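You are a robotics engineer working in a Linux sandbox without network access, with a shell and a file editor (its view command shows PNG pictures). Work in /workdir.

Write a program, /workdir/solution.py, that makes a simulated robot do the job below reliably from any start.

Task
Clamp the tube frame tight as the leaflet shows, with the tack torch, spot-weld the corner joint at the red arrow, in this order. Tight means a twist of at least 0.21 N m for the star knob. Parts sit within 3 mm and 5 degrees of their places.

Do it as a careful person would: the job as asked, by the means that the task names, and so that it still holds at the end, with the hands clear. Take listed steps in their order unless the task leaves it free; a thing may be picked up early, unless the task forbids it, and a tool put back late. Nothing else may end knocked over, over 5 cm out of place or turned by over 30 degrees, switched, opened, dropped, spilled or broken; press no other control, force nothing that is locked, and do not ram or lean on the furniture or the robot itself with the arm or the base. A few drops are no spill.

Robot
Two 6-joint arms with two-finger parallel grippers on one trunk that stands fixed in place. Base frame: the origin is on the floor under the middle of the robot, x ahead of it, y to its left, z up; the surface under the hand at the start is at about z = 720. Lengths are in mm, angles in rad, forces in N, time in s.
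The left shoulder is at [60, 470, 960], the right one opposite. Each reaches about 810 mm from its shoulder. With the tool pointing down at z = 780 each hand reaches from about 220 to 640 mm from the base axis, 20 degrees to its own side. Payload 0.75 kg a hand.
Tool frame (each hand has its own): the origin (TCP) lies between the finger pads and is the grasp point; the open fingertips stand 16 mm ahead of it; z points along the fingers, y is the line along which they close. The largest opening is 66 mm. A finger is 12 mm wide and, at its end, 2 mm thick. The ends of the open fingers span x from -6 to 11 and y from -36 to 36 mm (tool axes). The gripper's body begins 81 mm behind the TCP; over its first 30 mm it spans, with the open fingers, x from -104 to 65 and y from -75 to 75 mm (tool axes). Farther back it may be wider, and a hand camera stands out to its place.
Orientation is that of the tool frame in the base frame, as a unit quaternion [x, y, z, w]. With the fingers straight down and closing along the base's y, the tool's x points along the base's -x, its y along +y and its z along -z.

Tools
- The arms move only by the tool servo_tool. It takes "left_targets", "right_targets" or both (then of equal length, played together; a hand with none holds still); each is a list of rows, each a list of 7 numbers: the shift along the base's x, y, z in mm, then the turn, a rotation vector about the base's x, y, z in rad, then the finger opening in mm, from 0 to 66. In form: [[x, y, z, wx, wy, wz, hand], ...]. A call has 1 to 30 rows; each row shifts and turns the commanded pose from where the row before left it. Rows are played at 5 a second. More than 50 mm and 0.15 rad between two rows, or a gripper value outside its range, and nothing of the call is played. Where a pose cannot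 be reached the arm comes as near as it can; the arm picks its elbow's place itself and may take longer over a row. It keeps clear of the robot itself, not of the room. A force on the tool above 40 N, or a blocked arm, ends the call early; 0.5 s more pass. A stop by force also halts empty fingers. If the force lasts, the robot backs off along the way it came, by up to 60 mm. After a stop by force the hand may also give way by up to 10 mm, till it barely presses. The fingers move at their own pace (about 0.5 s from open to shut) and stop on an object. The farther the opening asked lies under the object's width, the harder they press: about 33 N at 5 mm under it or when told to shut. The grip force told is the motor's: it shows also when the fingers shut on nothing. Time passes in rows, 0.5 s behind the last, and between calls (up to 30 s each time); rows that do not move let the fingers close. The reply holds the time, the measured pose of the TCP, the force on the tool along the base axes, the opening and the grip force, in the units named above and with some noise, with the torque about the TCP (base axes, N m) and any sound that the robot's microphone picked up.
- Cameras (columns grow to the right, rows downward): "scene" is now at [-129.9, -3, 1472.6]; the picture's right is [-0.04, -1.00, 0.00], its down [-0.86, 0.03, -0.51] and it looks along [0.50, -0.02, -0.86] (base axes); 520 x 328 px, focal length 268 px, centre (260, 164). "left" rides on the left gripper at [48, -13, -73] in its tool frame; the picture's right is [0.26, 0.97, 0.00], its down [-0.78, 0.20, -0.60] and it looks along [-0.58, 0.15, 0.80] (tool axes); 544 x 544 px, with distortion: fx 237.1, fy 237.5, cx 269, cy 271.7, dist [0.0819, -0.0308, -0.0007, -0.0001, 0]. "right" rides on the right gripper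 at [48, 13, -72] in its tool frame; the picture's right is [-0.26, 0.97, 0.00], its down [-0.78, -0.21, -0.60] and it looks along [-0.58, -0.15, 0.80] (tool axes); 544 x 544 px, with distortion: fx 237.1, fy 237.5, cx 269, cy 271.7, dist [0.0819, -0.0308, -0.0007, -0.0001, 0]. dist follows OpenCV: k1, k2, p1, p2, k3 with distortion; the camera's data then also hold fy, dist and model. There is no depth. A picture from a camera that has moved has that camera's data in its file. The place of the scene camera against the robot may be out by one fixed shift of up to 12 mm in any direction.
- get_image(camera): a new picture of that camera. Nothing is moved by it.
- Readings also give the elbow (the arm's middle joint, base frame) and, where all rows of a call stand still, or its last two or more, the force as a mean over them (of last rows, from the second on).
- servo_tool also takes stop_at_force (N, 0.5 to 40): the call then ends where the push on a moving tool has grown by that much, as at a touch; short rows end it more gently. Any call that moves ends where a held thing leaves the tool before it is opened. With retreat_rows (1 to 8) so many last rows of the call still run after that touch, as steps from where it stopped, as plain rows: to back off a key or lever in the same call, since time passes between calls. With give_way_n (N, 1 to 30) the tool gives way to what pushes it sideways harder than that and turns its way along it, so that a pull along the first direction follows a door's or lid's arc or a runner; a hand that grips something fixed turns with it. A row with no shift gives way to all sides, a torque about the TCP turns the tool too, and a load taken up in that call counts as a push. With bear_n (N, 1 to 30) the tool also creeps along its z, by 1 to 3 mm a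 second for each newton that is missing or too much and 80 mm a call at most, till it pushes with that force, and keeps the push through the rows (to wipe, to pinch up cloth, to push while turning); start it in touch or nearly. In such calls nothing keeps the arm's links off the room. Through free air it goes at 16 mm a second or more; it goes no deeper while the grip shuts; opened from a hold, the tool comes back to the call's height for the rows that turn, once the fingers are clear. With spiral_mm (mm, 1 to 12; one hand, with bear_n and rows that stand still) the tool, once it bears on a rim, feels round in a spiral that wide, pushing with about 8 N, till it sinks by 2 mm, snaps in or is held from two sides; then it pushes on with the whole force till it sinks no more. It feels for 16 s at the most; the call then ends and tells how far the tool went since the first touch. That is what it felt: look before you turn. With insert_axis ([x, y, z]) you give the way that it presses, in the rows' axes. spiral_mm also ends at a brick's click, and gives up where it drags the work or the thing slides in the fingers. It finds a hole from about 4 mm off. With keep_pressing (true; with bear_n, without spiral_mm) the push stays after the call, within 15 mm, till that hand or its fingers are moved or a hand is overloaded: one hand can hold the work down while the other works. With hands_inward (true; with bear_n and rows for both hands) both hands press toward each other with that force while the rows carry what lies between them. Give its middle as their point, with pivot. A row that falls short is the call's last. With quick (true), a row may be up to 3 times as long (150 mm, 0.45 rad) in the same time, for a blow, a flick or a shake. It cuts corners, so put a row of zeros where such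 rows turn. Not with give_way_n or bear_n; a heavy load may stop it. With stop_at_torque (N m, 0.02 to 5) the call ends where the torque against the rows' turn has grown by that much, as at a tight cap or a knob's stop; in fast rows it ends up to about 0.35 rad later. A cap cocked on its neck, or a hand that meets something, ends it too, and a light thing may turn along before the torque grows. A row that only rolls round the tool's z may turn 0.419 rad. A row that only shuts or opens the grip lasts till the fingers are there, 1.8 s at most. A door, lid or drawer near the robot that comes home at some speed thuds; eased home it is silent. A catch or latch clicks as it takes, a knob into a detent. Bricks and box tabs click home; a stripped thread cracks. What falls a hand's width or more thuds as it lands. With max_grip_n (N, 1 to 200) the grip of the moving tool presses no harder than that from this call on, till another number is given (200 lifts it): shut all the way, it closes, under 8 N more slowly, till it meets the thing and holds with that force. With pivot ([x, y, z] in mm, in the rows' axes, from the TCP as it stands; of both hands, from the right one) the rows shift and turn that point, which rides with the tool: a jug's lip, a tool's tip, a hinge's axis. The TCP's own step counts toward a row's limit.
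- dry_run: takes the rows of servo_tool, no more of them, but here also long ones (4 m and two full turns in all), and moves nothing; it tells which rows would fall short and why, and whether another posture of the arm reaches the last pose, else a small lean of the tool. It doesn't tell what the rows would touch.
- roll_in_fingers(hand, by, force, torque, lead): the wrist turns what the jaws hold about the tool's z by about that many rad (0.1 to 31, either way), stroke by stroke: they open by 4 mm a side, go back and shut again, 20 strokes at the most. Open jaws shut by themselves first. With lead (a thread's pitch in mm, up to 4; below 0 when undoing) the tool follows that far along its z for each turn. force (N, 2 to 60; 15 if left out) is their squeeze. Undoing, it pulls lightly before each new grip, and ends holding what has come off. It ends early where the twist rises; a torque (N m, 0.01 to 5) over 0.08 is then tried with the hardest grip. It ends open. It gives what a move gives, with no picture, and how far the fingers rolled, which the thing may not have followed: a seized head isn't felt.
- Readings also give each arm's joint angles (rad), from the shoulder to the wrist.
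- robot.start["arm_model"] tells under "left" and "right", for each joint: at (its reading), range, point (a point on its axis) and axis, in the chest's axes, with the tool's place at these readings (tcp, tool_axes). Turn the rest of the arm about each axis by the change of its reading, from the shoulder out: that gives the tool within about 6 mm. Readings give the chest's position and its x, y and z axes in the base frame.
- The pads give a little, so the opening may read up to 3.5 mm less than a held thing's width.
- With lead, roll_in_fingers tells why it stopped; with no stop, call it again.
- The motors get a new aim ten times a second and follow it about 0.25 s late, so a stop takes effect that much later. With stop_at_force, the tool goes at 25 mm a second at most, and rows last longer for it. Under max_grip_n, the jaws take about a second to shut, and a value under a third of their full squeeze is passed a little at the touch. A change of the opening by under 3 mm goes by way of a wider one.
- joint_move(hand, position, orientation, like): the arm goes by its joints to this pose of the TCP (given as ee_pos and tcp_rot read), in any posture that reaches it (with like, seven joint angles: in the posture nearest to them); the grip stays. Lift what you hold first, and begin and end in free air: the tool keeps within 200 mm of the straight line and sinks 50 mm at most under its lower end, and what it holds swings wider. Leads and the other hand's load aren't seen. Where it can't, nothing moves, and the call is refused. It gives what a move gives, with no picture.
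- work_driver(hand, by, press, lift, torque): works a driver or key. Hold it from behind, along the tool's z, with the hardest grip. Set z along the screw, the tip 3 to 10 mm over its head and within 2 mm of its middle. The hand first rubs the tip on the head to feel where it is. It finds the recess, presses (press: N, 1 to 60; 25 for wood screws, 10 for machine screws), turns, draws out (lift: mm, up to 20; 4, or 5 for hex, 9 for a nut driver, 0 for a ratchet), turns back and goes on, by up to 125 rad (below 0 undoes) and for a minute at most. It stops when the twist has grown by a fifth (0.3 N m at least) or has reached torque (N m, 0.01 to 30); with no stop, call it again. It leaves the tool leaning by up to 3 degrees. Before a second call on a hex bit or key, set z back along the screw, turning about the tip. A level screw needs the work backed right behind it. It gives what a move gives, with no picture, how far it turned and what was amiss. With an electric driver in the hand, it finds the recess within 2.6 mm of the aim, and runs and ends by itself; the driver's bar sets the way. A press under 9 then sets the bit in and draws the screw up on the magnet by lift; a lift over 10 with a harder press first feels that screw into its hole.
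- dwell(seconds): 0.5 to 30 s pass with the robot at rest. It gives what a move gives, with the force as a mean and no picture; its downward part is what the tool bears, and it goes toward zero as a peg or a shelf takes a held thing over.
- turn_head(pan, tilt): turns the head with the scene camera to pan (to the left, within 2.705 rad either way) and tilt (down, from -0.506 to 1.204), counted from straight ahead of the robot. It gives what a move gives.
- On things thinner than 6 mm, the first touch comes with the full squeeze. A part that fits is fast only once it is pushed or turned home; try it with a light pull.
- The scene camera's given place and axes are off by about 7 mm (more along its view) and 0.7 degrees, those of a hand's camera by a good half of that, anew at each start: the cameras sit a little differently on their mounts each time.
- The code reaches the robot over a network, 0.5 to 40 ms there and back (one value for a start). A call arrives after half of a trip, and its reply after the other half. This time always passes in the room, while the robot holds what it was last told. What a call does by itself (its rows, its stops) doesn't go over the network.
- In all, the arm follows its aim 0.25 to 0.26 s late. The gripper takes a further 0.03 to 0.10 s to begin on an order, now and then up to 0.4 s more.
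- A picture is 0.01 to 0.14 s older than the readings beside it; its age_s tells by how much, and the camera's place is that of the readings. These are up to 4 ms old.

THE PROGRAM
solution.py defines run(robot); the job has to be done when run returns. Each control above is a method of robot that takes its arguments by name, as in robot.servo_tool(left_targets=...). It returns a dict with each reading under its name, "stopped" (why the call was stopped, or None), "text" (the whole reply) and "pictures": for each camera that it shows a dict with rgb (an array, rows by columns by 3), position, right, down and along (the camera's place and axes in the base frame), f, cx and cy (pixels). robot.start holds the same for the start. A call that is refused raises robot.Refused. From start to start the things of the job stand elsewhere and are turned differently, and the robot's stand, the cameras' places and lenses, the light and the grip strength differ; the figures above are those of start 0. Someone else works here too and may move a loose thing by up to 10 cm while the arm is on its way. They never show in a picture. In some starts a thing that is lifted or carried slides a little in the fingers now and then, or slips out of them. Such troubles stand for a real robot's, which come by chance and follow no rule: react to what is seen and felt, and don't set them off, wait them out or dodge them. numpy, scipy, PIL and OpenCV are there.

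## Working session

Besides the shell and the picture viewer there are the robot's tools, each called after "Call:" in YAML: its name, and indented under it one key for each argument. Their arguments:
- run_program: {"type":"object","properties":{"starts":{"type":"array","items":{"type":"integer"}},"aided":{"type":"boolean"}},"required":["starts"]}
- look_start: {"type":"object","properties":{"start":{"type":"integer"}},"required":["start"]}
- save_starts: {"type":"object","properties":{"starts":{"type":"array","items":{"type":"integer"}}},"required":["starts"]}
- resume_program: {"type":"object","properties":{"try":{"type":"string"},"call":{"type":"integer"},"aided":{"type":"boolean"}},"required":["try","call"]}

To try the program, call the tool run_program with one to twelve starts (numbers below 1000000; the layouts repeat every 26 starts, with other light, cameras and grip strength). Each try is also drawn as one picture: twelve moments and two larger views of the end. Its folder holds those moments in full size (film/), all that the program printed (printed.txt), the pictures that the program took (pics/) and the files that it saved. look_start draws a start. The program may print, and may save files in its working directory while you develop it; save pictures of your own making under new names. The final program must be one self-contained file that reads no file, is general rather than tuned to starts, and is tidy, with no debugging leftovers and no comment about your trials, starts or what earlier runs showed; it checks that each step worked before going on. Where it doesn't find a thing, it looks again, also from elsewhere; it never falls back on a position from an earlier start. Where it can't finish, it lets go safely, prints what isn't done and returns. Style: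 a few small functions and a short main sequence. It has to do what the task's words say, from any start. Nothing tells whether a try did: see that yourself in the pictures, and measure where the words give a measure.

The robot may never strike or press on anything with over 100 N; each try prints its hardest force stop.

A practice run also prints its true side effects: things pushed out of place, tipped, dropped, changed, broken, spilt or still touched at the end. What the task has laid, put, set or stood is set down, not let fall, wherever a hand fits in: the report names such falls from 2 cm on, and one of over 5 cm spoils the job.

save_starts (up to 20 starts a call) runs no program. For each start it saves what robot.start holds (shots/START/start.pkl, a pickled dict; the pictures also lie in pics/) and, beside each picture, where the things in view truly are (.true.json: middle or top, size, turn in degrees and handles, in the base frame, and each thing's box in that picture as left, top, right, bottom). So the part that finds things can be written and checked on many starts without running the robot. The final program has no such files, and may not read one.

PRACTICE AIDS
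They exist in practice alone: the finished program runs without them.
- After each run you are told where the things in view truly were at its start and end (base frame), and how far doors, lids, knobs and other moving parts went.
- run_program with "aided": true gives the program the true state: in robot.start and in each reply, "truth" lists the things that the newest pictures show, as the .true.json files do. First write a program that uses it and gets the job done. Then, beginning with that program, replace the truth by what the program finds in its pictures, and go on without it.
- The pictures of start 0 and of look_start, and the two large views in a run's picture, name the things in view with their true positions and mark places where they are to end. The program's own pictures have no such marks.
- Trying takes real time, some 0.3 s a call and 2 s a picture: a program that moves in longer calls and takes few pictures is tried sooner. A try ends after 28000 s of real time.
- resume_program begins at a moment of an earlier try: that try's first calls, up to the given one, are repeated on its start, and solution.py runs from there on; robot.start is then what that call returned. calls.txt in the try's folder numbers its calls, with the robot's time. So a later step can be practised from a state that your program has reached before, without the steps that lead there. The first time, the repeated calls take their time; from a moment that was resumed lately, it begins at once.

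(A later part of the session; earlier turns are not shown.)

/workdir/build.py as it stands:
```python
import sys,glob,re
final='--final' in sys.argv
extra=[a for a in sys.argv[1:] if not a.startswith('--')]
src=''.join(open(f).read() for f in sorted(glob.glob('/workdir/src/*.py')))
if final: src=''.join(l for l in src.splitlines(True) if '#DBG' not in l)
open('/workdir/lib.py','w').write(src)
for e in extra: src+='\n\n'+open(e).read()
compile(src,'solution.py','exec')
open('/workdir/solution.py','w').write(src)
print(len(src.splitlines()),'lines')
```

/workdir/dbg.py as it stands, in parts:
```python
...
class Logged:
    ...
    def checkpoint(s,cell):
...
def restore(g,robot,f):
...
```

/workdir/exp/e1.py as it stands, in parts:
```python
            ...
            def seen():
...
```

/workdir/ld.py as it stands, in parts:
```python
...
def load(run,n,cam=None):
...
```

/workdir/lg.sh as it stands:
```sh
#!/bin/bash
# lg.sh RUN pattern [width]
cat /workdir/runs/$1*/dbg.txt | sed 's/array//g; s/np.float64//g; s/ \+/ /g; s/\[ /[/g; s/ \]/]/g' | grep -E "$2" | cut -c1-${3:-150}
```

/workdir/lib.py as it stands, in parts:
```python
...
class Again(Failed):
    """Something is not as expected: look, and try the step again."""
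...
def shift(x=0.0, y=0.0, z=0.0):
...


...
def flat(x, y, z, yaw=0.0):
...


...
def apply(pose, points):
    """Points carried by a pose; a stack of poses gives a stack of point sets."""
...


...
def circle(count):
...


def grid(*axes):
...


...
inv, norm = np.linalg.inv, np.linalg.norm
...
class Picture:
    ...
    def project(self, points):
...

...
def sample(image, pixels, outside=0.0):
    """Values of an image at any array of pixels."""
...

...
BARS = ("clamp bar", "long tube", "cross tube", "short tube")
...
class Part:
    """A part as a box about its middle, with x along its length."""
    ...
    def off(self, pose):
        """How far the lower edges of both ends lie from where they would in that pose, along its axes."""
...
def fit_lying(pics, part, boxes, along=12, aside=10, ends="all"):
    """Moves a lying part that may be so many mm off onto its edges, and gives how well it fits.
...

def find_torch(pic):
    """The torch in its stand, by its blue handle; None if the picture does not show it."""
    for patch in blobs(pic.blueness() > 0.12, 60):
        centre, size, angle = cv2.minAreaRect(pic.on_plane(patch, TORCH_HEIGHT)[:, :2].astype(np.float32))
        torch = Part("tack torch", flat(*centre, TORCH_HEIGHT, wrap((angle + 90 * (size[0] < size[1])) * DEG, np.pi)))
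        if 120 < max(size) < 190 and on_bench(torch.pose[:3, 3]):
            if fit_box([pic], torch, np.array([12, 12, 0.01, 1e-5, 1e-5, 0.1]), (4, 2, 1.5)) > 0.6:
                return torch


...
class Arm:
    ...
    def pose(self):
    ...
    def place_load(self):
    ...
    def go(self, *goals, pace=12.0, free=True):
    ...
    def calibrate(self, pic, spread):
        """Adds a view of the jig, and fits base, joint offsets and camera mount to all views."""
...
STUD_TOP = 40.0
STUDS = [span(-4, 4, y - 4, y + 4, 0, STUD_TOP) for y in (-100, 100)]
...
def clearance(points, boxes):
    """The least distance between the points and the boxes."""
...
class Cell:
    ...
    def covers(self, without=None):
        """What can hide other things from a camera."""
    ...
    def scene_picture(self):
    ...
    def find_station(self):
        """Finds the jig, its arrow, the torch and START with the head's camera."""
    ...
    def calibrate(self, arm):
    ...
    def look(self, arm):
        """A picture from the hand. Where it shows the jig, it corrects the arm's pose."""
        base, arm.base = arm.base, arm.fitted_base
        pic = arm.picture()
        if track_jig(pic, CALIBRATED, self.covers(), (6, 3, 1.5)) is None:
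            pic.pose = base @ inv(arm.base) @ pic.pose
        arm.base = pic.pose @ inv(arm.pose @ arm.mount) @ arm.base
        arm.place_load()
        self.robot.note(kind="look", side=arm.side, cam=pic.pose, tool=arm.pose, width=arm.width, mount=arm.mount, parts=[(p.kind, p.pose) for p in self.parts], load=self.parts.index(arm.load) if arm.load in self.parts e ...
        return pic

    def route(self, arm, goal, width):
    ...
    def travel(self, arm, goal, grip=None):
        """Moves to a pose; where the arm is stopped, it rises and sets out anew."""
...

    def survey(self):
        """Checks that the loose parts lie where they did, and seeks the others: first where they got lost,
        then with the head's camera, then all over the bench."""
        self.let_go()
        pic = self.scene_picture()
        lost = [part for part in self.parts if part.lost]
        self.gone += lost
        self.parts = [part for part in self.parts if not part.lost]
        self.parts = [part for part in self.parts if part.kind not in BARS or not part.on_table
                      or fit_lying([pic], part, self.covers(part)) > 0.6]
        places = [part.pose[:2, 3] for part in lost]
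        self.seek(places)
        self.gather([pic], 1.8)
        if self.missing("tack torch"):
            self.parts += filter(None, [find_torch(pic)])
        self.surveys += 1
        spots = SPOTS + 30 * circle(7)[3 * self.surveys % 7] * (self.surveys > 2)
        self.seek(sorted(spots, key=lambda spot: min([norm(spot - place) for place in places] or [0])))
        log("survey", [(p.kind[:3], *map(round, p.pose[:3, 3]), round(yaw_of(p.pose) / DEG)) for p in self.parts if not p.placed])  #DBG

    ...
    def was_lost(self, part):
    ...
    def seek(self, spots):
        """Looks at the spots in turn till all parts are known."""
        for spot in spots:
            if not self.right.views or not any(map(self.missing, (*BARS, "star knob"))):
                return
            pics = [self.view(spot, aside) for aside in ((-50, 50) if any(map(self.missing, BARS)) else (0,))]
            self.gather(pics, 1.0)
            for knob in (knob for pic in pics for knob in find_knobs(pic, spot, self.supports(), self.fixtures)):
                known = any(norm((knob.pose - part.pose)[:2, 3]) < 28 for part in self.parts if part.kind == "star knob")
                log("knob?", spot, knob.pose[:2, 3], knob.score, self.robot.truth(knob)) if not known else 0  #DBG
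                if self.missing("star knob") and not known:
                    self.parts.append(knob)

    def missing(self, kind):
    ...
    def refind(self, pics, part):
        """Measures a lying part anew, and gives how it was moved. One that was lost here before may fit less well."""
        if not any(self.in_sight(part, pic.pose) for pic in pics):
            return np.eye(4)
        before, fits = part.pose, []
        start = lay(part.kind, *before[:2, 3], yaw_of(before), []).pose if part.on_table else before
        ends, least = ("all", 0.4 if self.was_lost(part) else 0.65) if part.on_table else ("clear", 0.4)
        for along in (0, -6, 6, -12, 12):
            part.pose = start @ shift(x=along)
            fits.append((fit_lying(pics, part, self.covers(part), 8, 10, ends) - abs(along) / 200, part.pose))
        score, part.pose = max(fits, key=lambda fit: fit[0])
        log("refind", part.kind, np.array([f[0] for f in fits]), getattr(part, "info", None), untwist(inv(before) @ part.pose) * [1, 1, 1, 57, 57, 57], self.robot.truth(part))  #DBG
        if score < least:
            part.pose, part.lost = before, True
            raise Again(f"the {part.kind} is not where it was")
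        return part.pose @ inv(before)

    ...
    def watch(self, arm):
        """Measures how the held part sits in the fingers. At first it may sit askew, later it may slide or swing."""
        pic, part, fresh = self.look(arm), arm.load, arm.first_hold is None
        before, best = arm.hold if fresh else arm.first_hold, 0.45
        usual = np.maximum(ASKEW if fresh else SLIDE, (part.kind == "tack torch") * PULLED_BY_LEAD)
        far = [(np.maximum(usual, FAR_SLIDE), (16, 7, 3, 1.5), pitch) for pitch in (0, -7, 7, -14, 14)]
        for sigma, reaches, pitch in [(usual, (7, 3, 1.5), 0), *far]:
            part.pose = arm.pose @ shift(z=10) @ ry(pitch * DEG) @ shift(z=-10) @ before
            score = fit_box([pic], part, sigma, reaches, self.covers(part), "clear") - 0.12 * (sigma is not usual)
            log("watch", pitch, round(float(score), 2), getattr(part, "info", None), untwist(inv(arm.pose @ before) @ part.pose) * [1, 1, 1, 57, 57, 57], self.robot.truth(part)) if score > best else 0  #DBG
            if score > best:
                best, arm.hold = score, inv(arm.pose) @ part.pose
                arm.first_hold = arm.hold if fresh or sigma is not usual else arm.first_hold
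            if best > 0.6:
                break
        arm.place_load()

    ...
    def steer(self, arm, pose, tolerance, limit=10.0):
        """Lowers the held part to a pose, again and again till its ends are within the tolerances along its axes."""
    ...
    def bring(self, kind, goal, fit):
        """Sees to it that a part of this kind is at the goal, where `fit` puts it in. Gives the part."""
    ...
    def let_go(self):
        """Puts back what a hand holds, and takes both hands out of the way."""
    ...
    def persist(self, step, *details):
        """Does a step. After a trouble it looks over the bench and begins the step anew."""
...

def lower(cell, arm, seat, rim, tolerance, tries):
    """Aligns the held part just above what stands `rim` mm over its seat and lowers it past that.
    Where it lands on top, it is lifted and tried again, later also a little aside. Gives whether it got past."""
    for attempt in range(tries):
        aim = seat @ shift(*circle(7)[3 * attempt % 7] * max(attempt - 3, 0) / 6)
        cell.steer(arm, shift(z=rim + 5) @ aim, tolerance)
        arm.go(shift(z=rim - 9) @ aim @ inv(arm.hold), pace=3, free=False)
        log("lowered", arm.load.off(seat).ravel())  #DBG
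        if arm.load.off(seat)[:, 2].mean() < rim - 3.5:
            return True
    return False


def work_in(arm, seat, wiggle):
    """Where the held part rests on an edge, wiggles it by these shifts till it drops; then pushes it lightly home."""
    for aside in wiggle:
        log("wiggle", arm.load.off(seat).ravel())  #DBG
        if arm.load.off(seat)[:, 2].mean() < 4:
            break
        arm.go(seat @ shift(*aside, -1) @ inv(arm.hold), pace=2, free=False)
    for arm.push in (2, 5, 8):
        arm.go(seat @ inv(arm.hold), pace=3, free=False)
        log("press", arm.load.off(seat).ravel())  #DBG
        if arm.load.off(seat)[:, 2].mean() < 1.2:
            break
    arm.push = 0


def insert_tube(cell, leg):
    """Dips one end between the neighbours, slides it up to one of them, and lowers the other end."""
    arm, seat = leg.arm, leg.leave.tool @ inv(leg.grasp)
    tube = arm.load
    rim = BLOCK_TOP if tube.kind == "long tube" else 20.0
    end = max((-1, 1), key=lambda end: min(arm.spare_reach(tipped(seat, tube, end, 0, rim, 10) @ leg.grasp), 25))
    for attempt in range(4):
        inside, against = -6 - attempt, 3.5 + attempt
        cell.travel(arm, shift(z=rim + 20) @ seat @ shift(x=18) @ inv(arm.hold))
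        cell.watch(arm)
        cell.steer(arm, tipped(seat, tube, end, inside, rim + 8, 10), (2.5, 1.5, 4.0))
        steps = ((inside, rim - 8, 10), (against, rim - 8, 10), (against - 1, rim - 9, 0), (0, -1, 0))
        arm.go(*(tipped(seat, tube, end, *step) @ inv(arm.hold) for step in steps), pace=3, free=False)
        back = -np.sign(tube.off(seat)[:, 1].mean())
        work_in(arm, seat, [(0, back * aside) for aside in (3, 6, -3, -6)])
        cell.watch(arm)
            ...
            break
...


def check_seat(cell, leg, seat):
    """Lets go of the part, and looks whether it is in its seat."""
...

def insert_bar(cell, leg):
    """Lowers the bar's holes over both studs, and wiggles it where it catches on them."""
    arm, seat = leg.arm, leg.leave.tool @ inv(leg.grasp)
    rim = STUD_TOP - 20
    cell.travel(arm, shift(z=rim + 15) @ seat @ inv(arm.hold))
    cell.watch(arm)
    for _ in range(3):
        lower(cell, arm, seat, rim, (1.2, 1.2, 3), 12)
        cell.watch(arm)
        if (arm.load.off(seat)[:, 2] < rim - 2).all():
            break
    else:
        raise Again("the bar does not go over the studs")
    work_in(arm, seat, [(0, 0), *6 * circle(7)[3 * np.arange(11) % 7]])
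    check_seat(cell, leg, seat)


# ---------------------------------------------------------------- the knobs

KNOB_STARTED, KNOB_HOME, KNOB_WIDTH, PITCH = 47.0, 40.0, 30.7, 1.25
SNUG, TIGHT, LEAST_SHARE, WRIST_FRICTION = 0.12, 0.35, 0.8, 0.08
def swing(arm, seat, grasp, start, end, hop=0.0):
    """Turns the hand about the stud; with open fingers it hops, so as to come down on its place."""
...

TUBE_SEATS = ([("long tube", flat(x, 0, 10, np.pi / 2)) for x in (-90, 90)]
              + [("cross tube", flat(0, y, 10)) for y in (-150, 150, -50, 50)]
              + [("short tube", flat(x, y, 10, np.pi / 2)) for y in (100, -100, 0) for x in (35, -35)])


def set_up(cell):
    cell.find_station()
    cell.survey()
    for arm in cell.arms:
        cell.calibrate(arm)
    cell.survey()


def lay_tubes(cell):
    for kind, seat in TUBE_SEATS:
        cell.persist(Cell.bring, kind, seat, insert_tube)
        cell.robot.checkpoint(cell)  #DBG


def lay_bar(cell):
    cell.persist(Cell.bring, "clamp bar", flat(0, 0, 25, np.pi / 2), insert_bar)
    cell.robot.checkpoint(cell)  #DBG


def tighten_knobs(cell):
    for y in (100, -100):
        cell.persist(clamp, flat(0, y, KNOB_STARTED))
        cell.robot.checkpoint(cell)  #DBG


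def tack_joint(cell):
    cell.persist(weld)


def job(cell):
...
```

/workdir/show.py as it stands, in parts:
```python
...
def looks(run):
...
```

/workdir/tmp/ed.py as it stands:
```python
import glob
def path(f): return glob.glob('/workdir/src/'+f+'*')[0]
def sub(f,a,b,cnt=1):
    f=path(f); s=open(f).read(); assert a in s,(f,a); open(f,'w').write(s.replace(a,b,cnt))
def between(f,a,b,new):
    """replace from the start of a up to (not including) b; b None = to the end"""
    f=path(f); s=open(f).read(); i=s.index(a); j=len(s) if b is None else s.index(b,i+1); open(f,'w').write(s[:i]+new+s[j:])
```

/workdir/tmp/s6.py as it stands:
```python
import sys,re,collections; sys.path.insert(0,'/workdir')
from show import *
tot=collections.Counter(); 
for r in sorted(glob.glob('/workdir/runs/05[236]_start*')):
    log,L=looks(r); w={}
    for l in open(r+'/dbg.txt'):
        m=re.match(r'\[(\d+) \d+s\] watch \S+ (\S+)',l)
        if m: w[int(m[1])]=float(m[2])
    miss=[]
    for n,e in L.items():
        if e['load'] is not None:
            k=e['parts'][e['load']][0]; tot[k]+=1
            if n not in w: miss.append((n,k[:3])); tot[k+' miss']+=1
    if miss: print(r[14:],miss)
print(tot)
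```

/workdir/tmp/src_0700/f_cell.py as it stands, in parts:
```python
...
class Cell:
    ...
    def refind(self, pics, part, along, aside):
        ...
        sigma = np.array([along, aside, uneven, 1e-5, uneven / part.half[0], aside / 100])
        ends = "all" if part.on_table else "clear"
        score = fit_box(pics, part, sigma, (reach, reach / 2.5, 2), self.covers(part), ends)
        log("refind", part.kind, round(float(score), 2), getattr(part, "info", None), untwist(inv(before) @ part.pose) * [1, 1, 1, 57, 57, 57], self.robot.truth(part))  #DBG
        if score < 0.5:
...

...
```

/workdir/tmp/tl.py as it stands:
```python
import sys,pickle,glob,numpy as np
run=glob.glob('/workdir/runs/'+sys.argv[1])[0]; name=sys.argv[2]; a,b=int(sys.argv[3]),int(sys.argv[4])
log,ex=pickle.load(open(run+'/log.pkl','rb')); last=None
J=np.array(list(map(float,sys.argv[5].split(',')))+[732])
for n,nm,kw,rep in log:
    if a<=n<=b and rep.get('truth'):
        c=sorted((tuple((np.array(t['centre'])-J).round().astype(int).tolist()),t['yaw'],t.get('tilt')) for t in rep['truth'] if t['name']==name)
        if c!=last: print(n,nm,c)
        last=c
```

```bash
cd /workdir && sed -i 's/w\[int(m\[1\])\]=float(m\[2\])/w[int(m[1])]=1/' tmp/s6.py && python3 tmp/s6.py
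```

```text
053_start69 [(569, 'sta'), (572, 'sta'), (825, 'sta')]
053_start75 [(73, 'lon')]
053_start76 [(166, 'cro')]
053_start77 [(96, 'lon')]
053_start85 [(89, 'lon')]
053_start93 [(153, 'lon'), (241, 'cro')]
056_start105 [(435, 'cla'), (437, 'cla'), (442, 'cla')]
056_start108 [(68, 'lon')]
056_start109 [(66, 'lon')]
056_start110 [(83, 'lon'), (107, 'lon')]
056_start114 [(85, 'lon')]
056_start115 [(78, 'lon')]
056_start118 [(116, 'lon')]
Counter({'short tube': 725, 'cross tube': 653, 'long tube': 420, 'tack torch': 203, 'star knob': 153, 'clamp bar': 112, 'long tube miss': 11, 'star knob miss': 3, 'clamp bar miss': 3, 'cross tube miss': 2})
```

```bash
cd /workdir && ./lg.sh 056_start105 '^\[(73[0-9]|7[4-7][0-9]) ' 170; python3 tmp/tl.py 056_start105 'star knob' 728 780 415,-10
```

```text
[732 1275s] watch 0 0.84 (24, 24, 0, 0) [0.99 0. -0.15 -0. 0.82 0.] T-err [-0.23 1.65 -0.49] yaw 15.2 tilt 7/0.9
[732 1275s] steer [0.23 -2.87 2.75 0.23 -2.77 2.27]
[733 1277s] steer [1.17 -1.91 2.17 1.17 -1.93 2.28]
[734 1278s] steer [1.23 -1.81 2.08 1.23 -1.75 2.32]
[735 1280s] steer [-0.78 -0.87 2.51 -0.78 -0.9 2.56]
[736 1281s] set on [0.58 -0.55 8.71] T-err [-1.2 3.02 -2.29] yaw 15.4 tilt 7/0.4
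[738 1286s] pulled [-4.72 -2.7 1.32] T-err [0.37 2.53 -2.92] yaw 14.3 tilt 6/1.7
[741 1290s] TURN right lean 0.0 half 75.0
[743 1296s] refind star knob [0.84 0.81 -0.03 -0.06 -0.06] (24, 24, 0, 0) [-0.02 7.17 0. -0. -0. 0.] T-err [4.98 4.17 -11.] yaw -2.0 tilt 7/0.0
[749 1307s] regrip 33.9 [1.08 -0.53 1.51]
[751 1310s] AGAIN the knob is not tight yet
[753 1316s] survey [('tac', 62, -420, 90, -1)]
[753 1316s] TURN right lean 0.0 half 75.0
[755 1324s] refind star knob [0.46 -0.03 0.43 0.48 0.36] (24, 10, 0, 0) [-13.16 2.78 -0. -0. 0. 0.] T-err [21.73 -10.34 17.] yaw 23.0 tilt 0/0.0
[761 1334s] regrip 34.1 [-0.06 1.84 -0.8]
[762 1336s] cut short right None t: 1336.2
[763 1338s] AGAIN the knob is not tight yet
[767 1346s] survey [('tac', 62, -420, 90, -1)]
[767 1346s] TURN right lean 0.0 half 75.0
[769 1354s] refind star knob [0.46 -0.03 0.43 0.36 0.32] (24, 9, 0, 0) [3.64 -1.64 0. 0. 0. 0.] T-err [36.73 -1.59 17.] yaw 23.0 tilt 0/0.0
[775 1364s] regrip 34.1 [0.02 0.14 -0.12]
[777 1367s] AGAIN the knob is not tight yet
[779 1373s] survey [('tac', 62, -420, 90, -1)]
[779 1373s] TURN right lean 0.0 half 75.0
728 servo_tool [((0, 100, 36), -102.0, 0), ((6, -97, 59), 0.0, 6)]
729 servo_tool [((0, 100, 36), -102.0, 0), ((5, -100, 63), 0.0, 7)]
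730 servo_tool [((0, 100, 36), -102.0, 0), ((4, -102, 59), 60.0, 7)]
731 servo_tool [((0, 100, 36), -102.0, 0), ((3, -102, 58), 60.0, 7)]
733 servo_tool [((0, 100, 36), -102.0, 0), ((3, -102, 58), 60.0, 6)]
735 servo_tool [((0, 100, 36), -102.0, 0), ((1, -103, 58), 60.0, 6)]
736 servo_tool [((0, 100, 36), -102.0, 0), ((2, -103, 58), 59.0, 7)]
737 servo_tool [((0, 100, 36), -102.0, 0), ((3, -96, 59), 1.0, 5)]
738 servo_tool [((-2, -100, 60), 1.0, 6), ((0, 100, 36), -102.0, 0)]
739 servo_tool [((-3, -99, 59), 1.0, 6), ((0, 100, 36), -102.0, 0)]
740 servo_tool [((-5, -97, 58), 2.0, 7), ((0, 100, 36), -102.0, 0)]
746 servo_tool [((-31, -84, 35), -172.0, 63), ((0, 100, 36), -102.0, 0)]
747 servo_tool [((-33, -97, 30), -158.0, 0), ((0, 100, 36), -102.0, 0)]
750 servo_tool [((-33, -97, 30), -158.0, 0), ((0, 100, 36), -101.0, 0)]
```

```bash
cd /workdir && for r in runs/05[2-6]*; do ./lg.sh ${r#runs/} '.' 190 | grep -A1 TURN | grep 'refind star' | sed 's/.*knob \[//; s/\].*//' | awk '{m=$1; for(i=2;i<=5;i++) if($i>m) m=$i; printf "%s ",m}'; done; echo; cat > tmp/s7.py <<'E'
import sys,re,collections; sys.path.insert(0,'/workdir')
from show import *
import dbg,lib
class R:
    start={}
out=[]
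for r in sorted(glob.glob('/workdir/runs/05[236]_start*')):
    log,L=looks(r); sts=sorted(glob.glob(r+'/state_*.pkl'),key=lambda f:int(f.split('_')[-1][:-4]))
    for n,name,kw,rep in log:
        if name=='get_image' and kw['camera']=='scene':
            st=[f for f in sts if int(f.split('_')[-1][:-4])<n]
            if not st: continue
            cell=dbg.restore(vars(lib),R(),st[-1]); pic=load(r,n); pic.pose=cell.base@pic.read
            bench=np.median(sample(pic.rgb[...,0],pic.project(grid((-125,125),range(-180,181,20),[0]))))
            v=[]; e=[]
            for kind,seat in TUBE_SEATS:
                p=Part(kind,seat); pts=apply(seat,grid(np.linspace(-.9,.9,15),[0],[1])*p.half)
                val=np.median(sample(pic.rgb[...,0],pic.project(pts)))/bench
                (v if any(q.placed and norm(q.pose[:3,3]-seat[:3,3])<5 for q in cell.parts) else e).append(round(float(val),1))
            out.append((min(v),max(e or [0]),r[14:],n,v,e))
for o in sorted(out)[:8]: print(o)
print(sorted(o[1] for o in out))
E
python3 tmp/s7.py
```

```text
0.84 0.84 0.84 0.84 0.84 0.84 0.84 0.84 0.84 0.84 0.84 0.84 0.84 0.84 0.84 0.84 0.84 0.84 0.84 0.84 0.84 0.84 0.84 0.84 0.84 0.84 0.84 0.84 0.84 0.84 0.84 0.84 0.84 0.84 0.84 0.84 0.84 0.84 0.84 0.84 0.84 0.84 0.84 0.84 0.84 0.84 0.84 0.84 0.84 0.84 0.84 0.84 0.84 0.84 0.84 0.84 0.84 0.84 0.84 0.48 0.46 0.5 0.5 0.5 0.5 0.46 0.48 0.52 0.84 0.84 0.84 0.84 0.84 0.84 0.84 0.84 0.84 0.84 0.84 0.84 0.84 0.84 0.84 0.84 0.84 0.84 0.84 0.84 0.84 0.84 0.84 0.84 0.84 0.84 0.84 0.84 0.84 0.84 0.84 0.84 0.84 0.84 0.84 0.84 
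(0.9, 0, '056_start105', 767, [2.4, 2.3, 2.1, 0.9, 2.2, 2.3, 2.2, 2.3, 2.0, 1.9, 2.2, 2.3], [])
(0.9, 0, '056_start105', 779, [2.4, 2.4, 2.2, 0.9, 2.3, 2.4, 2.2, 2.3, 2.1, 1.9, 2.2, 2.4], [])
(0.9, 0, '056_start105', 803, [2.4, 2.4, 2.2, 0.9, 2.3, 2.3, 2.2, 2.3, 2.1, 1.9, 2.2, 2.4], [])
(0.9, 0, '056_start105', 815, [2.5, 2.4, 2.2, 0.9, 2.3, 2.4, 2.3, 2.4, 2.1, 2.0, 2.3, 2.4], [])
(0.9, 0, '056_start105', 827, [2.4, 2.3, 2.2, 0.9, 2.3, 2.3, 2.2, 2.3, 2.0, 1.9, 2.2, 2.4], [])
(0.9, 0, '056_start105', 839, [2.4, 2.3, 2.2, 0.9, 2.2, 2.3, 2.2, 2.3, 2.1, 1.9, 2.2, 2.4], [])
(0.9, 0, '056_start105', 851, [2.4, 2.4, 2.2, 0.9, 2.3, 2.4, 2.3, 2.4, 2.1, 1.9, 2.2, 2.4], [])
(1.0, 0, '056_start105', 455, [2.5, 2.4, 2.3, 1.0, 2.3, 2.4, 2.1, 2.4, 2.3, 1.9, 2.4, 2.4], [])
[0, 0, 0, 0, 0, 0, 0, 0, 0, 0, 0, 0, 0, 0, 0, 0, 0, 0, 0, 0, 0, 0, 0, 0, 0, 0, 0, 0, 0, 0, 0, 0, 0, 0, 0.6, 0.7, 0.7, 0.7, 0.7, 0.7, 0.7, 0.7, 0.7, 0.7, 0.7, 0.7, 0.7, 0.8, 0.8, 0.8, 0.8, 0.9, 0.9, 1.0, 1.0, 1.0, 1.1, 1.1, 1.2, 1.8, 1.8, 2.2, 2.2, 2.2, 2.5, 2.8]
```

```bash
cd /workdir/tmp && cat > e4.py <<'E'
from ed import *
sub('c_','''def find_torch(pic):''','''def fills_seat(pic, part):
    """Whether a tube's seat shows something brighter than the bare plate."""
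    top, plate = apply(part.pose, grid(np.linspace(-0.9, 0.9, 15), [0], [1]) * part.half), grid((-125, 125), range(-180, 181, 20), [0])
    top, plate = (np.median(sample(pic.rgb[..., 0], pic.project(points))) for points in (top, plate))
    return top > 1.35 * plate


def find_torch(pic):''')
between('f_','    def survey(self):','        places = [part.pose[:2, 3] for part in lost]','''    def still_there(self, pic, part):
        if part.placed:
            return "tube" not in part.kind or fills_seat(pic, part)
        return part.kind not in BARS or not part.on_table or fit_lying([pic], part, self.covers(part)) > 0.6

    def survey(self):
        """Checks that the parts lie where they did, and seeks the others: first where they got lost,
        then with the head's camera, then all over the bench."""
        self.let_go()
        pic = self.scene_picture()
        lost = [part for part in self.parts if part.lost]
        self.gone += lost
        self.parts = [part for part in self.parts if not part.lost]
        self.parts = [part for part in self.parts if self.still_there(pic, part)]
''')
sub('f_','''                if self.missing("star knob") and not known:
''','''                if self.missing("star knob") and not known:
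                    knob.placed = clearance(knob.pose[None, :3, 3], STUDS) < 0.5
''')
sub('f_','''        ends, least = ("all", 0.4 if self.was_lost(part) else 0.65) if part.on_table else ("clear", 0.4)
''','''        ends = "all" if part.on_table else "clear"
        least = 0.65 if (part.on_table or part.placed) and not self.was_lost(part) else 0.4
''')
sub('f_','''        """Measures how the held part sits in the fingers. At first it may sit askew, later it may slide or swing."""''',
'''        """Measures how the held part sits in the fingers. At first it may sit askew, later it may slide or swing.
        Gives whether it was seen."""''')
sub('f_','''                break
        arm.place_load()
''','''                break
        arm.place_load()
        return best > 0.45
''')
between('g_','def lower(','def insert_tube(','''def work_in(arm, seat, wiggle):
    """Where the held part rests on an edge, wiggles it by these shifts till it drops; then pushes it lightly home."""
    for aside in wiggle:
        log("wiggle", arm.load.off(seat).ravel())  #DBG
        if arm.load.off(seat)[:, 2].mean() < 4 or not arm.go(seat @ shift(0, aside, -1) @ inv(arm.hold), pace=2, free=False):
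            break
    for arm.push in (2, 5, 8):
        done = arm.go(seat @ inv(arm.hold), pace=3, free=False)
        log("press", arm.load.off(seat).ravel())  #DBG
        if not done or arm.load.off(seat)[:, 2].mean() < 1.2:
            break
    arm.push = 0


''')
sub('g_','[(0, back * aside) for aside in (3, 6, -3, -6)]','back * np.array([3, 6, -3, -6])')
between('g_','def insert_bar(',None,'''def insert_bar(cell, leg):
    """Aligns the bar's holes just above the studs and lowers it. Where it lands on their tops,
    it is lifted and tried again, later also a little aside."""
    arm, seat = leg.arm, leg.leave.tool @ inv(leg.grasp)
    rim = STUD_TOP - 20
    cell.travel(arm, shift(z=rim + 15) @ seat @ inv(arm.hold))
    if not cell.watch(arm):
        raise Again("the bar has shifted in the fingers")
    for attempt in range(20):
        aim = seat @ shift(*circle(7)[3 * attempt % 7] * max(attempt - 3, 0) / 8)
        cell.steer(arm, shift(z=rim + 5) @ aim, (1.2, 1.2, 3))
        arm.go(shift(z=rim - 9) @ aim @ inv(arm.hold), pace=3, free=False)
        cell.watch(arm)
        log("lowered", arm.load.off(seat).ravel())  #DBG
        if arm.load.off(seat)[:, 2].mean() < rim - 3.5 and arm.load.off(seat)[:, 2].max() < rim - 2:
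            work_in(arm, seat, [0])
            if arm.load.off(seat)[:, 2].max() < rim - 3:
                return check_seat(cell, leg, seat)
    raise Again("the bar does not go over the studs")
''')
between('z_','TUBE_SEATS =','def tighten_knobs','''SEATS = ([("long tube", flat(x, 0, 10, np.pi / 2)) for x in (-90, 90)]
         + [("cross tube", flat(0, y, 10)) for y in (-150, 150, -50, 50)]
         + [("short tube", flat(x, y, 10, np.pi / 2)) for y in (100, -100, 0) for x in (35, -35)]
         + [("clamp bar", flat(0, 0, 25, np.pi / 2))])
TUBE_SEATS = SEATS[:12]  #DBG


def set_up(cell):
    cell.find_station()
    cell.survey()
    for arm in cell.arms:
        cell.calibrate(arm)
    cell.survey()


def fill_seats(cell, count):
    """Sees to it that the leaflet's first so many parts are in their seats."""
    for kind, seat in SEATS[:count]:
        cell.bring(kind, seat, insert_bar if kind == "clamp bar" else insert_tube)


def lay_tubes(cell):
    for count in range(1, len(SEATS)):
        cell.persist(fill_seats, count)
        cell.robot.checkpoint(cell)  #DBG


def lay_bar(cell):
    cell.survey()
    cell.persist(fill_seats, len(SEATS))
    cell.robot.checkpoint(cell)  #DBG


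''')
E
python3 e4.py; cd ..; python3 build.py; sed -i 's/for o in sorted(out)\[:8\]: print(o)/print([(o[0],o[2]) for o in sorted(out)[:24]])/' tmp/s7.py; python3 tmp/s7.py | head -1; cat exp/r1.py
```

```text
1908 lines
[(0.9, '056_start105'), (0.9, '056_start105'), (0.9, '056_start105'), (0.9, '056_start105'), (0.9, '056_start105'), (0.9, '056_start105'), (0.9, '056_start105'), (1.0, '056_start105'), (1.0, '056_start105'), (1.0, '056_start105'), (1.3, '056_start110'), (1.3, '056_start110'), (1.3, '056_start110'), (1.3, '056_start110'), (1.3, '056_start110'), (1.3, '056_start110'), (1.3, '056_start110'), (1.3, '056_start110'), (1.4, '056_start110'), (1.9, '053_start87'), (2.0, '052_start54'), (2.1, '053_start69'), (2.1, '053_start75'), (2.1, '056_start107')]
RESUME='/workdir/runs/041_start17/state_143.pkl'
def resumed(cell):
    weld(cell); cell.let_go()
```

```bash
cd /workdir/tmp && cat > e5.py <<'E'
from ed import *
between('c_','def fills_seat(','def find_torch(','''def fills_seat(pic, tube):
    """Whether a tube's seat shows something brighter or redder than the bare plate."""
    top = apply(tube.pose, grid(np.linspace(-0.9, 0.9, 15), [0], [1]) * tube.half)
    plate = grid((-125, 125), range(-180, 181, 20), [0])
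    top, plate = (np.median(sample(pic.rgb @ [2.0, -1, 0], pic.project(points))) for points in (top, plate))
    return top > 1.45 * plate


''')
E
python3 e5.py; cd ..; python3 build.py; sed -i 's/pic.rgb\[...,0\]/pic.rgb@[2.,-1,0]/g' tmp/s7.py; python3 tmp/s7.py; cat > exp/r2.py <<'E'
RESUME='/workdir/runs/056_start110/state_492.pkl'
def resumed(cell):
    global work_in
    real=work_in
    for k in range(5):
        work_in=(lambda *a:None) if k in (0,2) else real
        log('TRIAL',k)
        cell.persist(fill_seats,13)
        bar=next(p for p in cell.parts if p.kind=='clamp bar'); bar.placed=False
    cell.let_go()
E
python3 build.py exp/r2.py
```

```text
1909 lines
[(0.9, '056_start105'), (0.9, '056_start105'), (0.9, '056_start105'), (0.9, '056_start105'), (0.9, '056_start105'), (0.9, '056_start105'), (0.9, '056_start105'), (0.9, '056_start105'), (1.0, '056_start105'), (1.0, '056_start105'), (1.8, '053_start87'), (1.9, '052_start54'), (2.0, '053_start69'), (2.0, '056_start107'), (2.1, '056_start110'), (2.1, '056_start110'), (2.1, '056_start110'), (2.1, '053_start70'), (2.1, '053_start70'), (2.1, '053_start70'), (2.1, '053_start70'), (2.2, '056_start110'), (2.2, '056_start110'), (2.2, '056_start110')]
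[0, 0, 0, 0, 0, 0, 0, 0, 0, 0, 0, 0, 0, 0, 0, 0, 0, 0, 0, 0, 0, 0, 0, 0, 0, 0, 0, 0, 0, 0, 0, 0, 0, 0, 0.4, 0.4, 0.4, 0.5, 0.5, 0.5, 0.5, 0.5, 0.5, 0.5, 0.5, 0.5, 0.5, 0.5, 0.5, 0.5, 0.6, 0.7, 0.8, 0.9, 1.0, 1.0, 1.0, 1.1, 1.2, 1.7, 1.8, 2.1, 2.2, 2.3, 2.4, 2.8]
1921 lines
```

Call:
resume_program:
  try: "056_start110"
  call: 492
  aided: true

```text
start 110: the program ran to its end; ended at 1041 s after 167 calls; force stops 0; side effects: none; picture: runs/058_start110/film.png
truly, at the start (base frame, mm): long tube middle [503.0, 176.0, 730.0], turned 4.0 degrees; long tube middle [492.0, 228.0, 730.0], turned 2.0 degrees; cross tube middle [371.0, 286.0, 730.0], turned 0.0 degrees; cross tube middle [573.0, 275.0, 730.0], turned -2.0 degrees; cross tube middle [401.0, 348.0, 730.0], turned -7.0 degrees; cross tube middle [585.0, 325.0, 730.0], turned 0.0 degrees; short tube middle [316.0, -281.0, 730.0], turned -16.0 degrees; short tube middle [397.0, -375.0, 730.0], turned 18.0 degrees; short tube middle [471.0, -262.0, 730.0], turned -1.0 degrees; short tube middle [493.0, -373.0, 730.0], turned -94.0 degrees; short tube middle [689.0, -179.0, 730.0], turned -2.0 degrees; short tube middle [674.0, -332.0, 730.0], turned -147.0 degrees; clamp bar middle [474.0, 406.0, 725.0], turned 3.0 degrees; star knob middle [355.0, -474.0, 730.0], turned 170.0 degrees; star knob middle [396.0, -277.0, 730.0], turned 164.0 degrees; tack torch middle [497.0, -480.0, 800.0], turned 180.0 degrees
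truly, at the end (base frame, mm): long tube middle [375.0, -60.0, 742.0], turned 90.0 degrees; long tube middle [555.0, -60.0, 742.0], turned -90.0 degrees; cross tube middle [464.0, 90.0, 742.0], turned 0.0 degrees; cross tube middle [465.0, -210.0, 742.0], turned -180.0 degrees; cross tube middle [466.0, -10.0, 742.0], turned -180.0 degrees; cross tube middle [466.0, -110.0, 742.0], turned -180.0 degrees; short tube middle [430.0, -159.0, 742.0], turned 90.0 degrees; short tube middle [430.0, -59.0, 742.0], turned 90.0 degrees; short tube middle [430.0, 41.0, 742.0], turned -90.0 degrees; short tube middle [500.0, -160.0, 742.0], turned 90.0 degrees; short tube middle [500.0, 41.0, 742.0], turned 90.0 degrees; short tube middle [500.0, -60.0, 742.0], turned -90.0 degrees; clamp bar middle [465.0, -60.0, 757.0], turned 90.0 degrees; star knob middle [355.0, -474.0, 730.0], turned 170.0 degrees; star knob middle [396.0, -277.0, 730.0], turned 164.0 degrees; tack torch middle [497.0, -480.0, 800.0], turned 180.0 degrees
Looking again: the fingers did not get down to the clamp bar.
real 195 s
```

```bash
cd /workdir; ./lg.sh 058_start110 'TRIAL|LEG|lowered|wiggle|press|check|AGAIN|cut|SOUND|bowed|tight' 150
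```

```text
[0 805s] TRIAL 0
[0 805s] LEG clamp bar [0. 0.] from [9. 466. -7.] left s 0.0 lean -28.0 cost [6.58 0.76 1.98] True
[24 840s] lowered [-0.44 -0.33 14.28 -0.44 -0.16 13.99]
[31 847s] check 0.84 (478, 478, 0, 0) [-0.01 0.13 -1.05 -0.01 -0.29 -1.55] T-err [0.08 -0. -1.3] yaw -0.1 tilt 0/0.1
[31 847s] TRIAL 1
[31 847s] LEG clamp bar [0. 0.] from [0. 0. 25.] right s 0.0 lean -10.0 cost [4.36 1.14 1.14] True
[51 880s] lowered [-1.11 -1.31 12.36 -1.11 -0.94 11.96]
[51 880s] wiggle [-1.11 -1.31 12.36 -1.11 -0.94 11.96]
[53 883s] press [0.23 -0.67 2.71 0.23 0.13 1.74]
[54 884s] press [0.74 -0.87 2.81 0.73 -0.06 1.84]
[55 884s] press [0.84 -0.88 2.61 0.83 -0.06 1.64]
[62 892s] check 0.84 (476, 476, 0, 0) [-0.01 -0.75 -0.49 -0.02 -0.05 -1.53] T-err [0.6 1. -1.01] yaw 0.1 tilt 0/0.2
[62 892s] TRIAL 2
[62 892s] LEG clamp bar [0. 0.] from [0. 0. 25.] right s 0.0 lean -10.0 cost [4.36 1.14 1.14] True
[72 909s] AGAIN the fingers did not get down to the clamp bar
[74 914s] LEG clamp bar [0. 0.] from [-1. -1. 24.] right s 0.0 lean 0.0 cost [4.76 1.52 1.15] True
[95 943s] lowered [0.81 -0.33 12.71 0.81 -0.2 13.34]
[102 950s] check 0.84 (471, 468, 0, 0) [0.01 -0.68 -1.4 0.01 -0.62 -0.87] T-err [-0.35 0. -1.14] yaw 0.0 tilt 0/0.1
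[102 950s] TRIAL 3
[102 950s] LEG clamp bar [0. 0.] from [0. 0. 25.] right s 0.0 lean -10.0 cost [4.36 1.14 1.14] True
[125 984s] lowered [-0.6 -0.61 10.03 -0.6 -0.35 11.27]
[125 984s] wiggle [-0.6 -0.61 10.03 -0.6 -0.35 11.27]
[127 987s] press [0.33 -0.62 -0.96 0.33 -0.22 -0.99]
[134 995s] check 0.84 (477, 477, 0, 0) [-0.03 -0.69 0.21 -0.03 -0.27 -1.6] T-err [0.52 0. -0.69] yaw 0.1 tilt 0/0.3
[134 995s] TRIAL 4
[134 995s] LEG clamp bar [0. 0.] from [0. 0. 25.] right s 0.0 lean -10.0 cost [4.36 1.14 1.14] True
[157 1025s] lowered [-0.51 -0.55 11.19 -0.51 -0.39 11.79]
[157 1025s] wiggle [-0.51 -0.55 11.19 -0.51 -0.39 11.79]
[159 1028s] press [1.47 -0.5 0.01 1.46 0.24 1.34]
[166 1036s] check 0.84 (475, 475, 0, 0) [-0.03 -0.58 0.11 -0.04 0.24 -2.03] T-err [-0.17 0. -0.96] yaw 0.1 tilt 0/0.4
```

```bash
cd /workdir && for r in runs/05[1236]_*; do echo -n "${r#runs/}: "; grep AGAIN $r/dbg.txt | sed 's/\[\([0-9]*\) [0-9]*s\] AGAIN the/\1/' | uniq -f1 | tr '\n' ';'; echo; done | cut -c1-220; cat tmp/slips.py; python3 tmp/slips.py 05 2>&1 | cut -c1-200 | tail -40
```

```text
051_start27: 206 cross tube is not where it was;324 short tube is not where it was;[473 749s] AGAIN no clamp bar is within reach;[475 754s] AGAIN no clamp bar is within reach;
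051_start28: 135 cross tube is not where it was;145 fingers did not get down to the cross tube;183 cross tube slipped out;331 short tube slipped out;425 short tube is not in its seat;534 fingers missed the short tube;566
051_start29: 261 cross tube is not in its seat;466 short tube is not in its seat;550 short tube is not where it was;[596 930s] AGAIN no clamp bar is within reach;[598 935s] AGAIN no clamp bar is within reach;
051_start32: 
051_start33: 295 short tube slipped out;
051_start35: 68 long tube slipped out;[73 138s] AGAIN no long tube is within reach;
051_start42: 170 cross tube slipped out;315 short tube is not in its seat;323 short tube is not where it was;406 short tube is not in its seat;477 short tube is not where it was;550 short tube is not in its seat;558 shor
051_start43: 144 cross tube is not where it was;510 clamp bar is not where it was;
052_start53: 292 cross tube is not in its seat;
052_start54: 190 cross tube is not where it was;
052_start55: 193 cross tube slipped out;
052_start56: 65 long tube is not where it was;
052_start57: 148 cross tube is not where it was;
052_start60: 
052_start61: 90 long tube is not where it was;
052_start62: 274 short tube is not where it was;
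052_start63: 322 short tube is not where it was;
052_start64: 88 long tube is not where it was;167 long tube is not in its seat;
052_start66: 
052_start67: 68 long tube slipped out;137 long tube is not in its seat;143 long tube is not where it was;
053_start68: 770 tack torch is not where it was;
053_start69: 573 star knob slipped out;
053_start70: 234 cross tube is not in its seat;242 cross tube is not where it was;278 cross tube is not in its seat;584 short tube slipped out;
053_start71: 172 cross tube slipped out;
053_start72: 
053_start73: 137 cross tube is not where it was;
053_start75: 57 long tube is not where it was;498 fingers did not get down to the star knob;
053_start76: 251 short tube is not where it was;
053_start77: 
053_start85: 
053_start87: [837 1514s] AGAIN no bead shows on the joint;
053_start93: 108 long tube slipped out;290 cross tube is not in its seat;447 short tube slipped out;[735 1219s] AGAIN no short tube is within reach;[798 1344s] AGAIN no short tube is within reach;[861 1468s] AGAIN no sho
056_start105: 453 clamp bar is not in its seat;751 knob is not tight yet;
056_start106: 
056_start107: 291 short tube slipped out;
056_start108: 
056_start109: 
056_start110: 459 short tube is not where it was;540 clamp bar is not in its seat;[618 1095s] AGAIN no clamp bar is within reach;[691 1303s] AGAIN no clamp bar is within reach;[762 1506s] AGAIN no clamp bar is within rea
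056_start112: 
056_start114: 319 short tube is not where it was;
056_start115: 605 star knob is not where it was;
056_start116: 354 short tube slipped out;
056_start118: 73 long tube is not where it was;492 clamp bar slipped out;
056_start120: 
import sys,glob,pickle,numpy as np
np.set_printoptions(precision=0,suppress=True,linewidth=200)
for run in sorted(r for pat in sys.argv[1:] for r in glob.glob('/workdir/runs/'+pat+'*')):
    try: log,_=pickle.load(open(run+'/log.pkl','rb'))
    except Exception: continue
    for i,(n,name,kw,rep) in enumerate(log):
        st=rep.get('stopped')
        if st and not any(w in st for w in ('force','torque','blocked')):
            side='left' if 'left_targets' in kw else 'right'
            prev=[l for l in log[:i] if side+'_ee_pos' in l[3]]
            k=max(j for j,l in enumerate(prev) if l[3][side+'_grip_width']>36)
            g=prev[k+1][3]
            print(run[-12:],n,side,st[-42:],'| grip at',np.array(g[side+'_ee_pos']),'w',g[side+'_grip_width'],'t+%.1f'%(rep['t']-g['t']),'calls',len(prev)-k,'start',np.array(prev[-1][3][side+'_ee_pos'])-g[side+'_ee_pos'],'end',np.array(rep[side+'_ee_pos'])-g[side+'_ee_pos'],'dur %.1f'%(rep['t']-prev[-1][3]['t']),'rows',len(kw.get(side+'_targets',[])))
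/050_start39 63 left the commanded pose is now the measured one | grip at [455. 517. 767.] w 33.0 t+7.1 calls 6 start [-3.  3. -2.] end [ 23. -36.  38.] dur 2.3 rows 26
/050_start46 177 right the commanded pose is now the measured one | grip at [410. -23. 782.] w 33.0 t+128.3 calls 80 start [ 51. -97.   2.] end [  56. -102.   25.] dur 1.7 rows 7
/051_start28 331 right the commanded pose is now the measured one | grip at [ 449. -181.  773.] w 28.0 t+8.4 calls 6 start [-1. -1.  1.] end [-58. 104.  40.] dur 3.5 rows 24
/051_start33 295 right the commanded pose is now the measured one | grip at [ 664. -226.  772.] w 31.1 t+7.5 calls 6 start [-4. -1.  2.] end [-4.  4. 91.] dur 2.6 rows 30
/051_start35 68 left the commanded pose is now the measured one | grip at [502. 157. 775.] w 28.1 t+9.2 calls 8 start [-5.  0. -3.] end [ -5.   2. 101.] dur 2.5 rows 30
/051_start42 170 left the commanded pose is now the measured one | grip at [349. 415. 774.] w 27.9 t+6.7 calls 6 start [-3.  1. -0.] end [ 42. -70.  11.] dur 2.0 rows 12
/052_start55 193 left the commanded pose is now the measured one | grip at [460. 384. 770.] w 28.1 t+5.2 calls 5 start [  1.   1. -27.] end [1. 2. 2.] dur 2.2 rows 6
/053_start69 573 right the commanded pose is now the measured one | grip at [ 486. -630.  744.] w 30.6 t+11.0 calls 5 start [ 28. 617.  62.] end [ 28. 618.  66.] dur 1.4 rows 5
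/053_start70 584 right the commanded pose is now the measured one | grip at [ 531. -331.  774.] w 27.9 t+8.0 calls 7 start [-3.  0.  1.] end [-7.  8. 59.] dur 2.2 rows 30
/053_start71 172 left the commanded pose is now the measured one | grip at [372. 281. 775.] w 28.1 t+7.0 calls 6 start [ 3.  2. -2.] end [ 14. -44.  21.] dur 2.1 rows 24
/053_start93 108 left the commanded pose is now the measured one | grip at [517. 162. 775.] w 28.1 t+64.0 calls 33 start [ -90. -223.   14.] end [ -86. -212.   -3.] dur 4.1 rows 19
/053_start93 447 left the commanded pose is now the measured one | grip at [357. -31. 778.] w 28.1 t+7.7 calls 6 start [1. 3. 0.] end [125.  61.  32.] dur 2.8 rows 15
056_start107 291 left the commanded pose is now the measured one | grip at [419. -16. 793.] w 28.1 t+7.6 calls 6 start [ 1.  4. -0.] end [ 8. 12. 60.] dur 2.5 rows 30
056_start118 492 left the commanded pose is now the measured one | grip at [478. 413. 766.] w 33.0 t+8.2 calls 8 start [ -3.   2. -31.] end [-3.  1.  1.] dur 2.1 rows 6
```

```bash
cd /workdir && python3 build.py && cp -r src tmp/src_1230
```

```text
1909 lines
```

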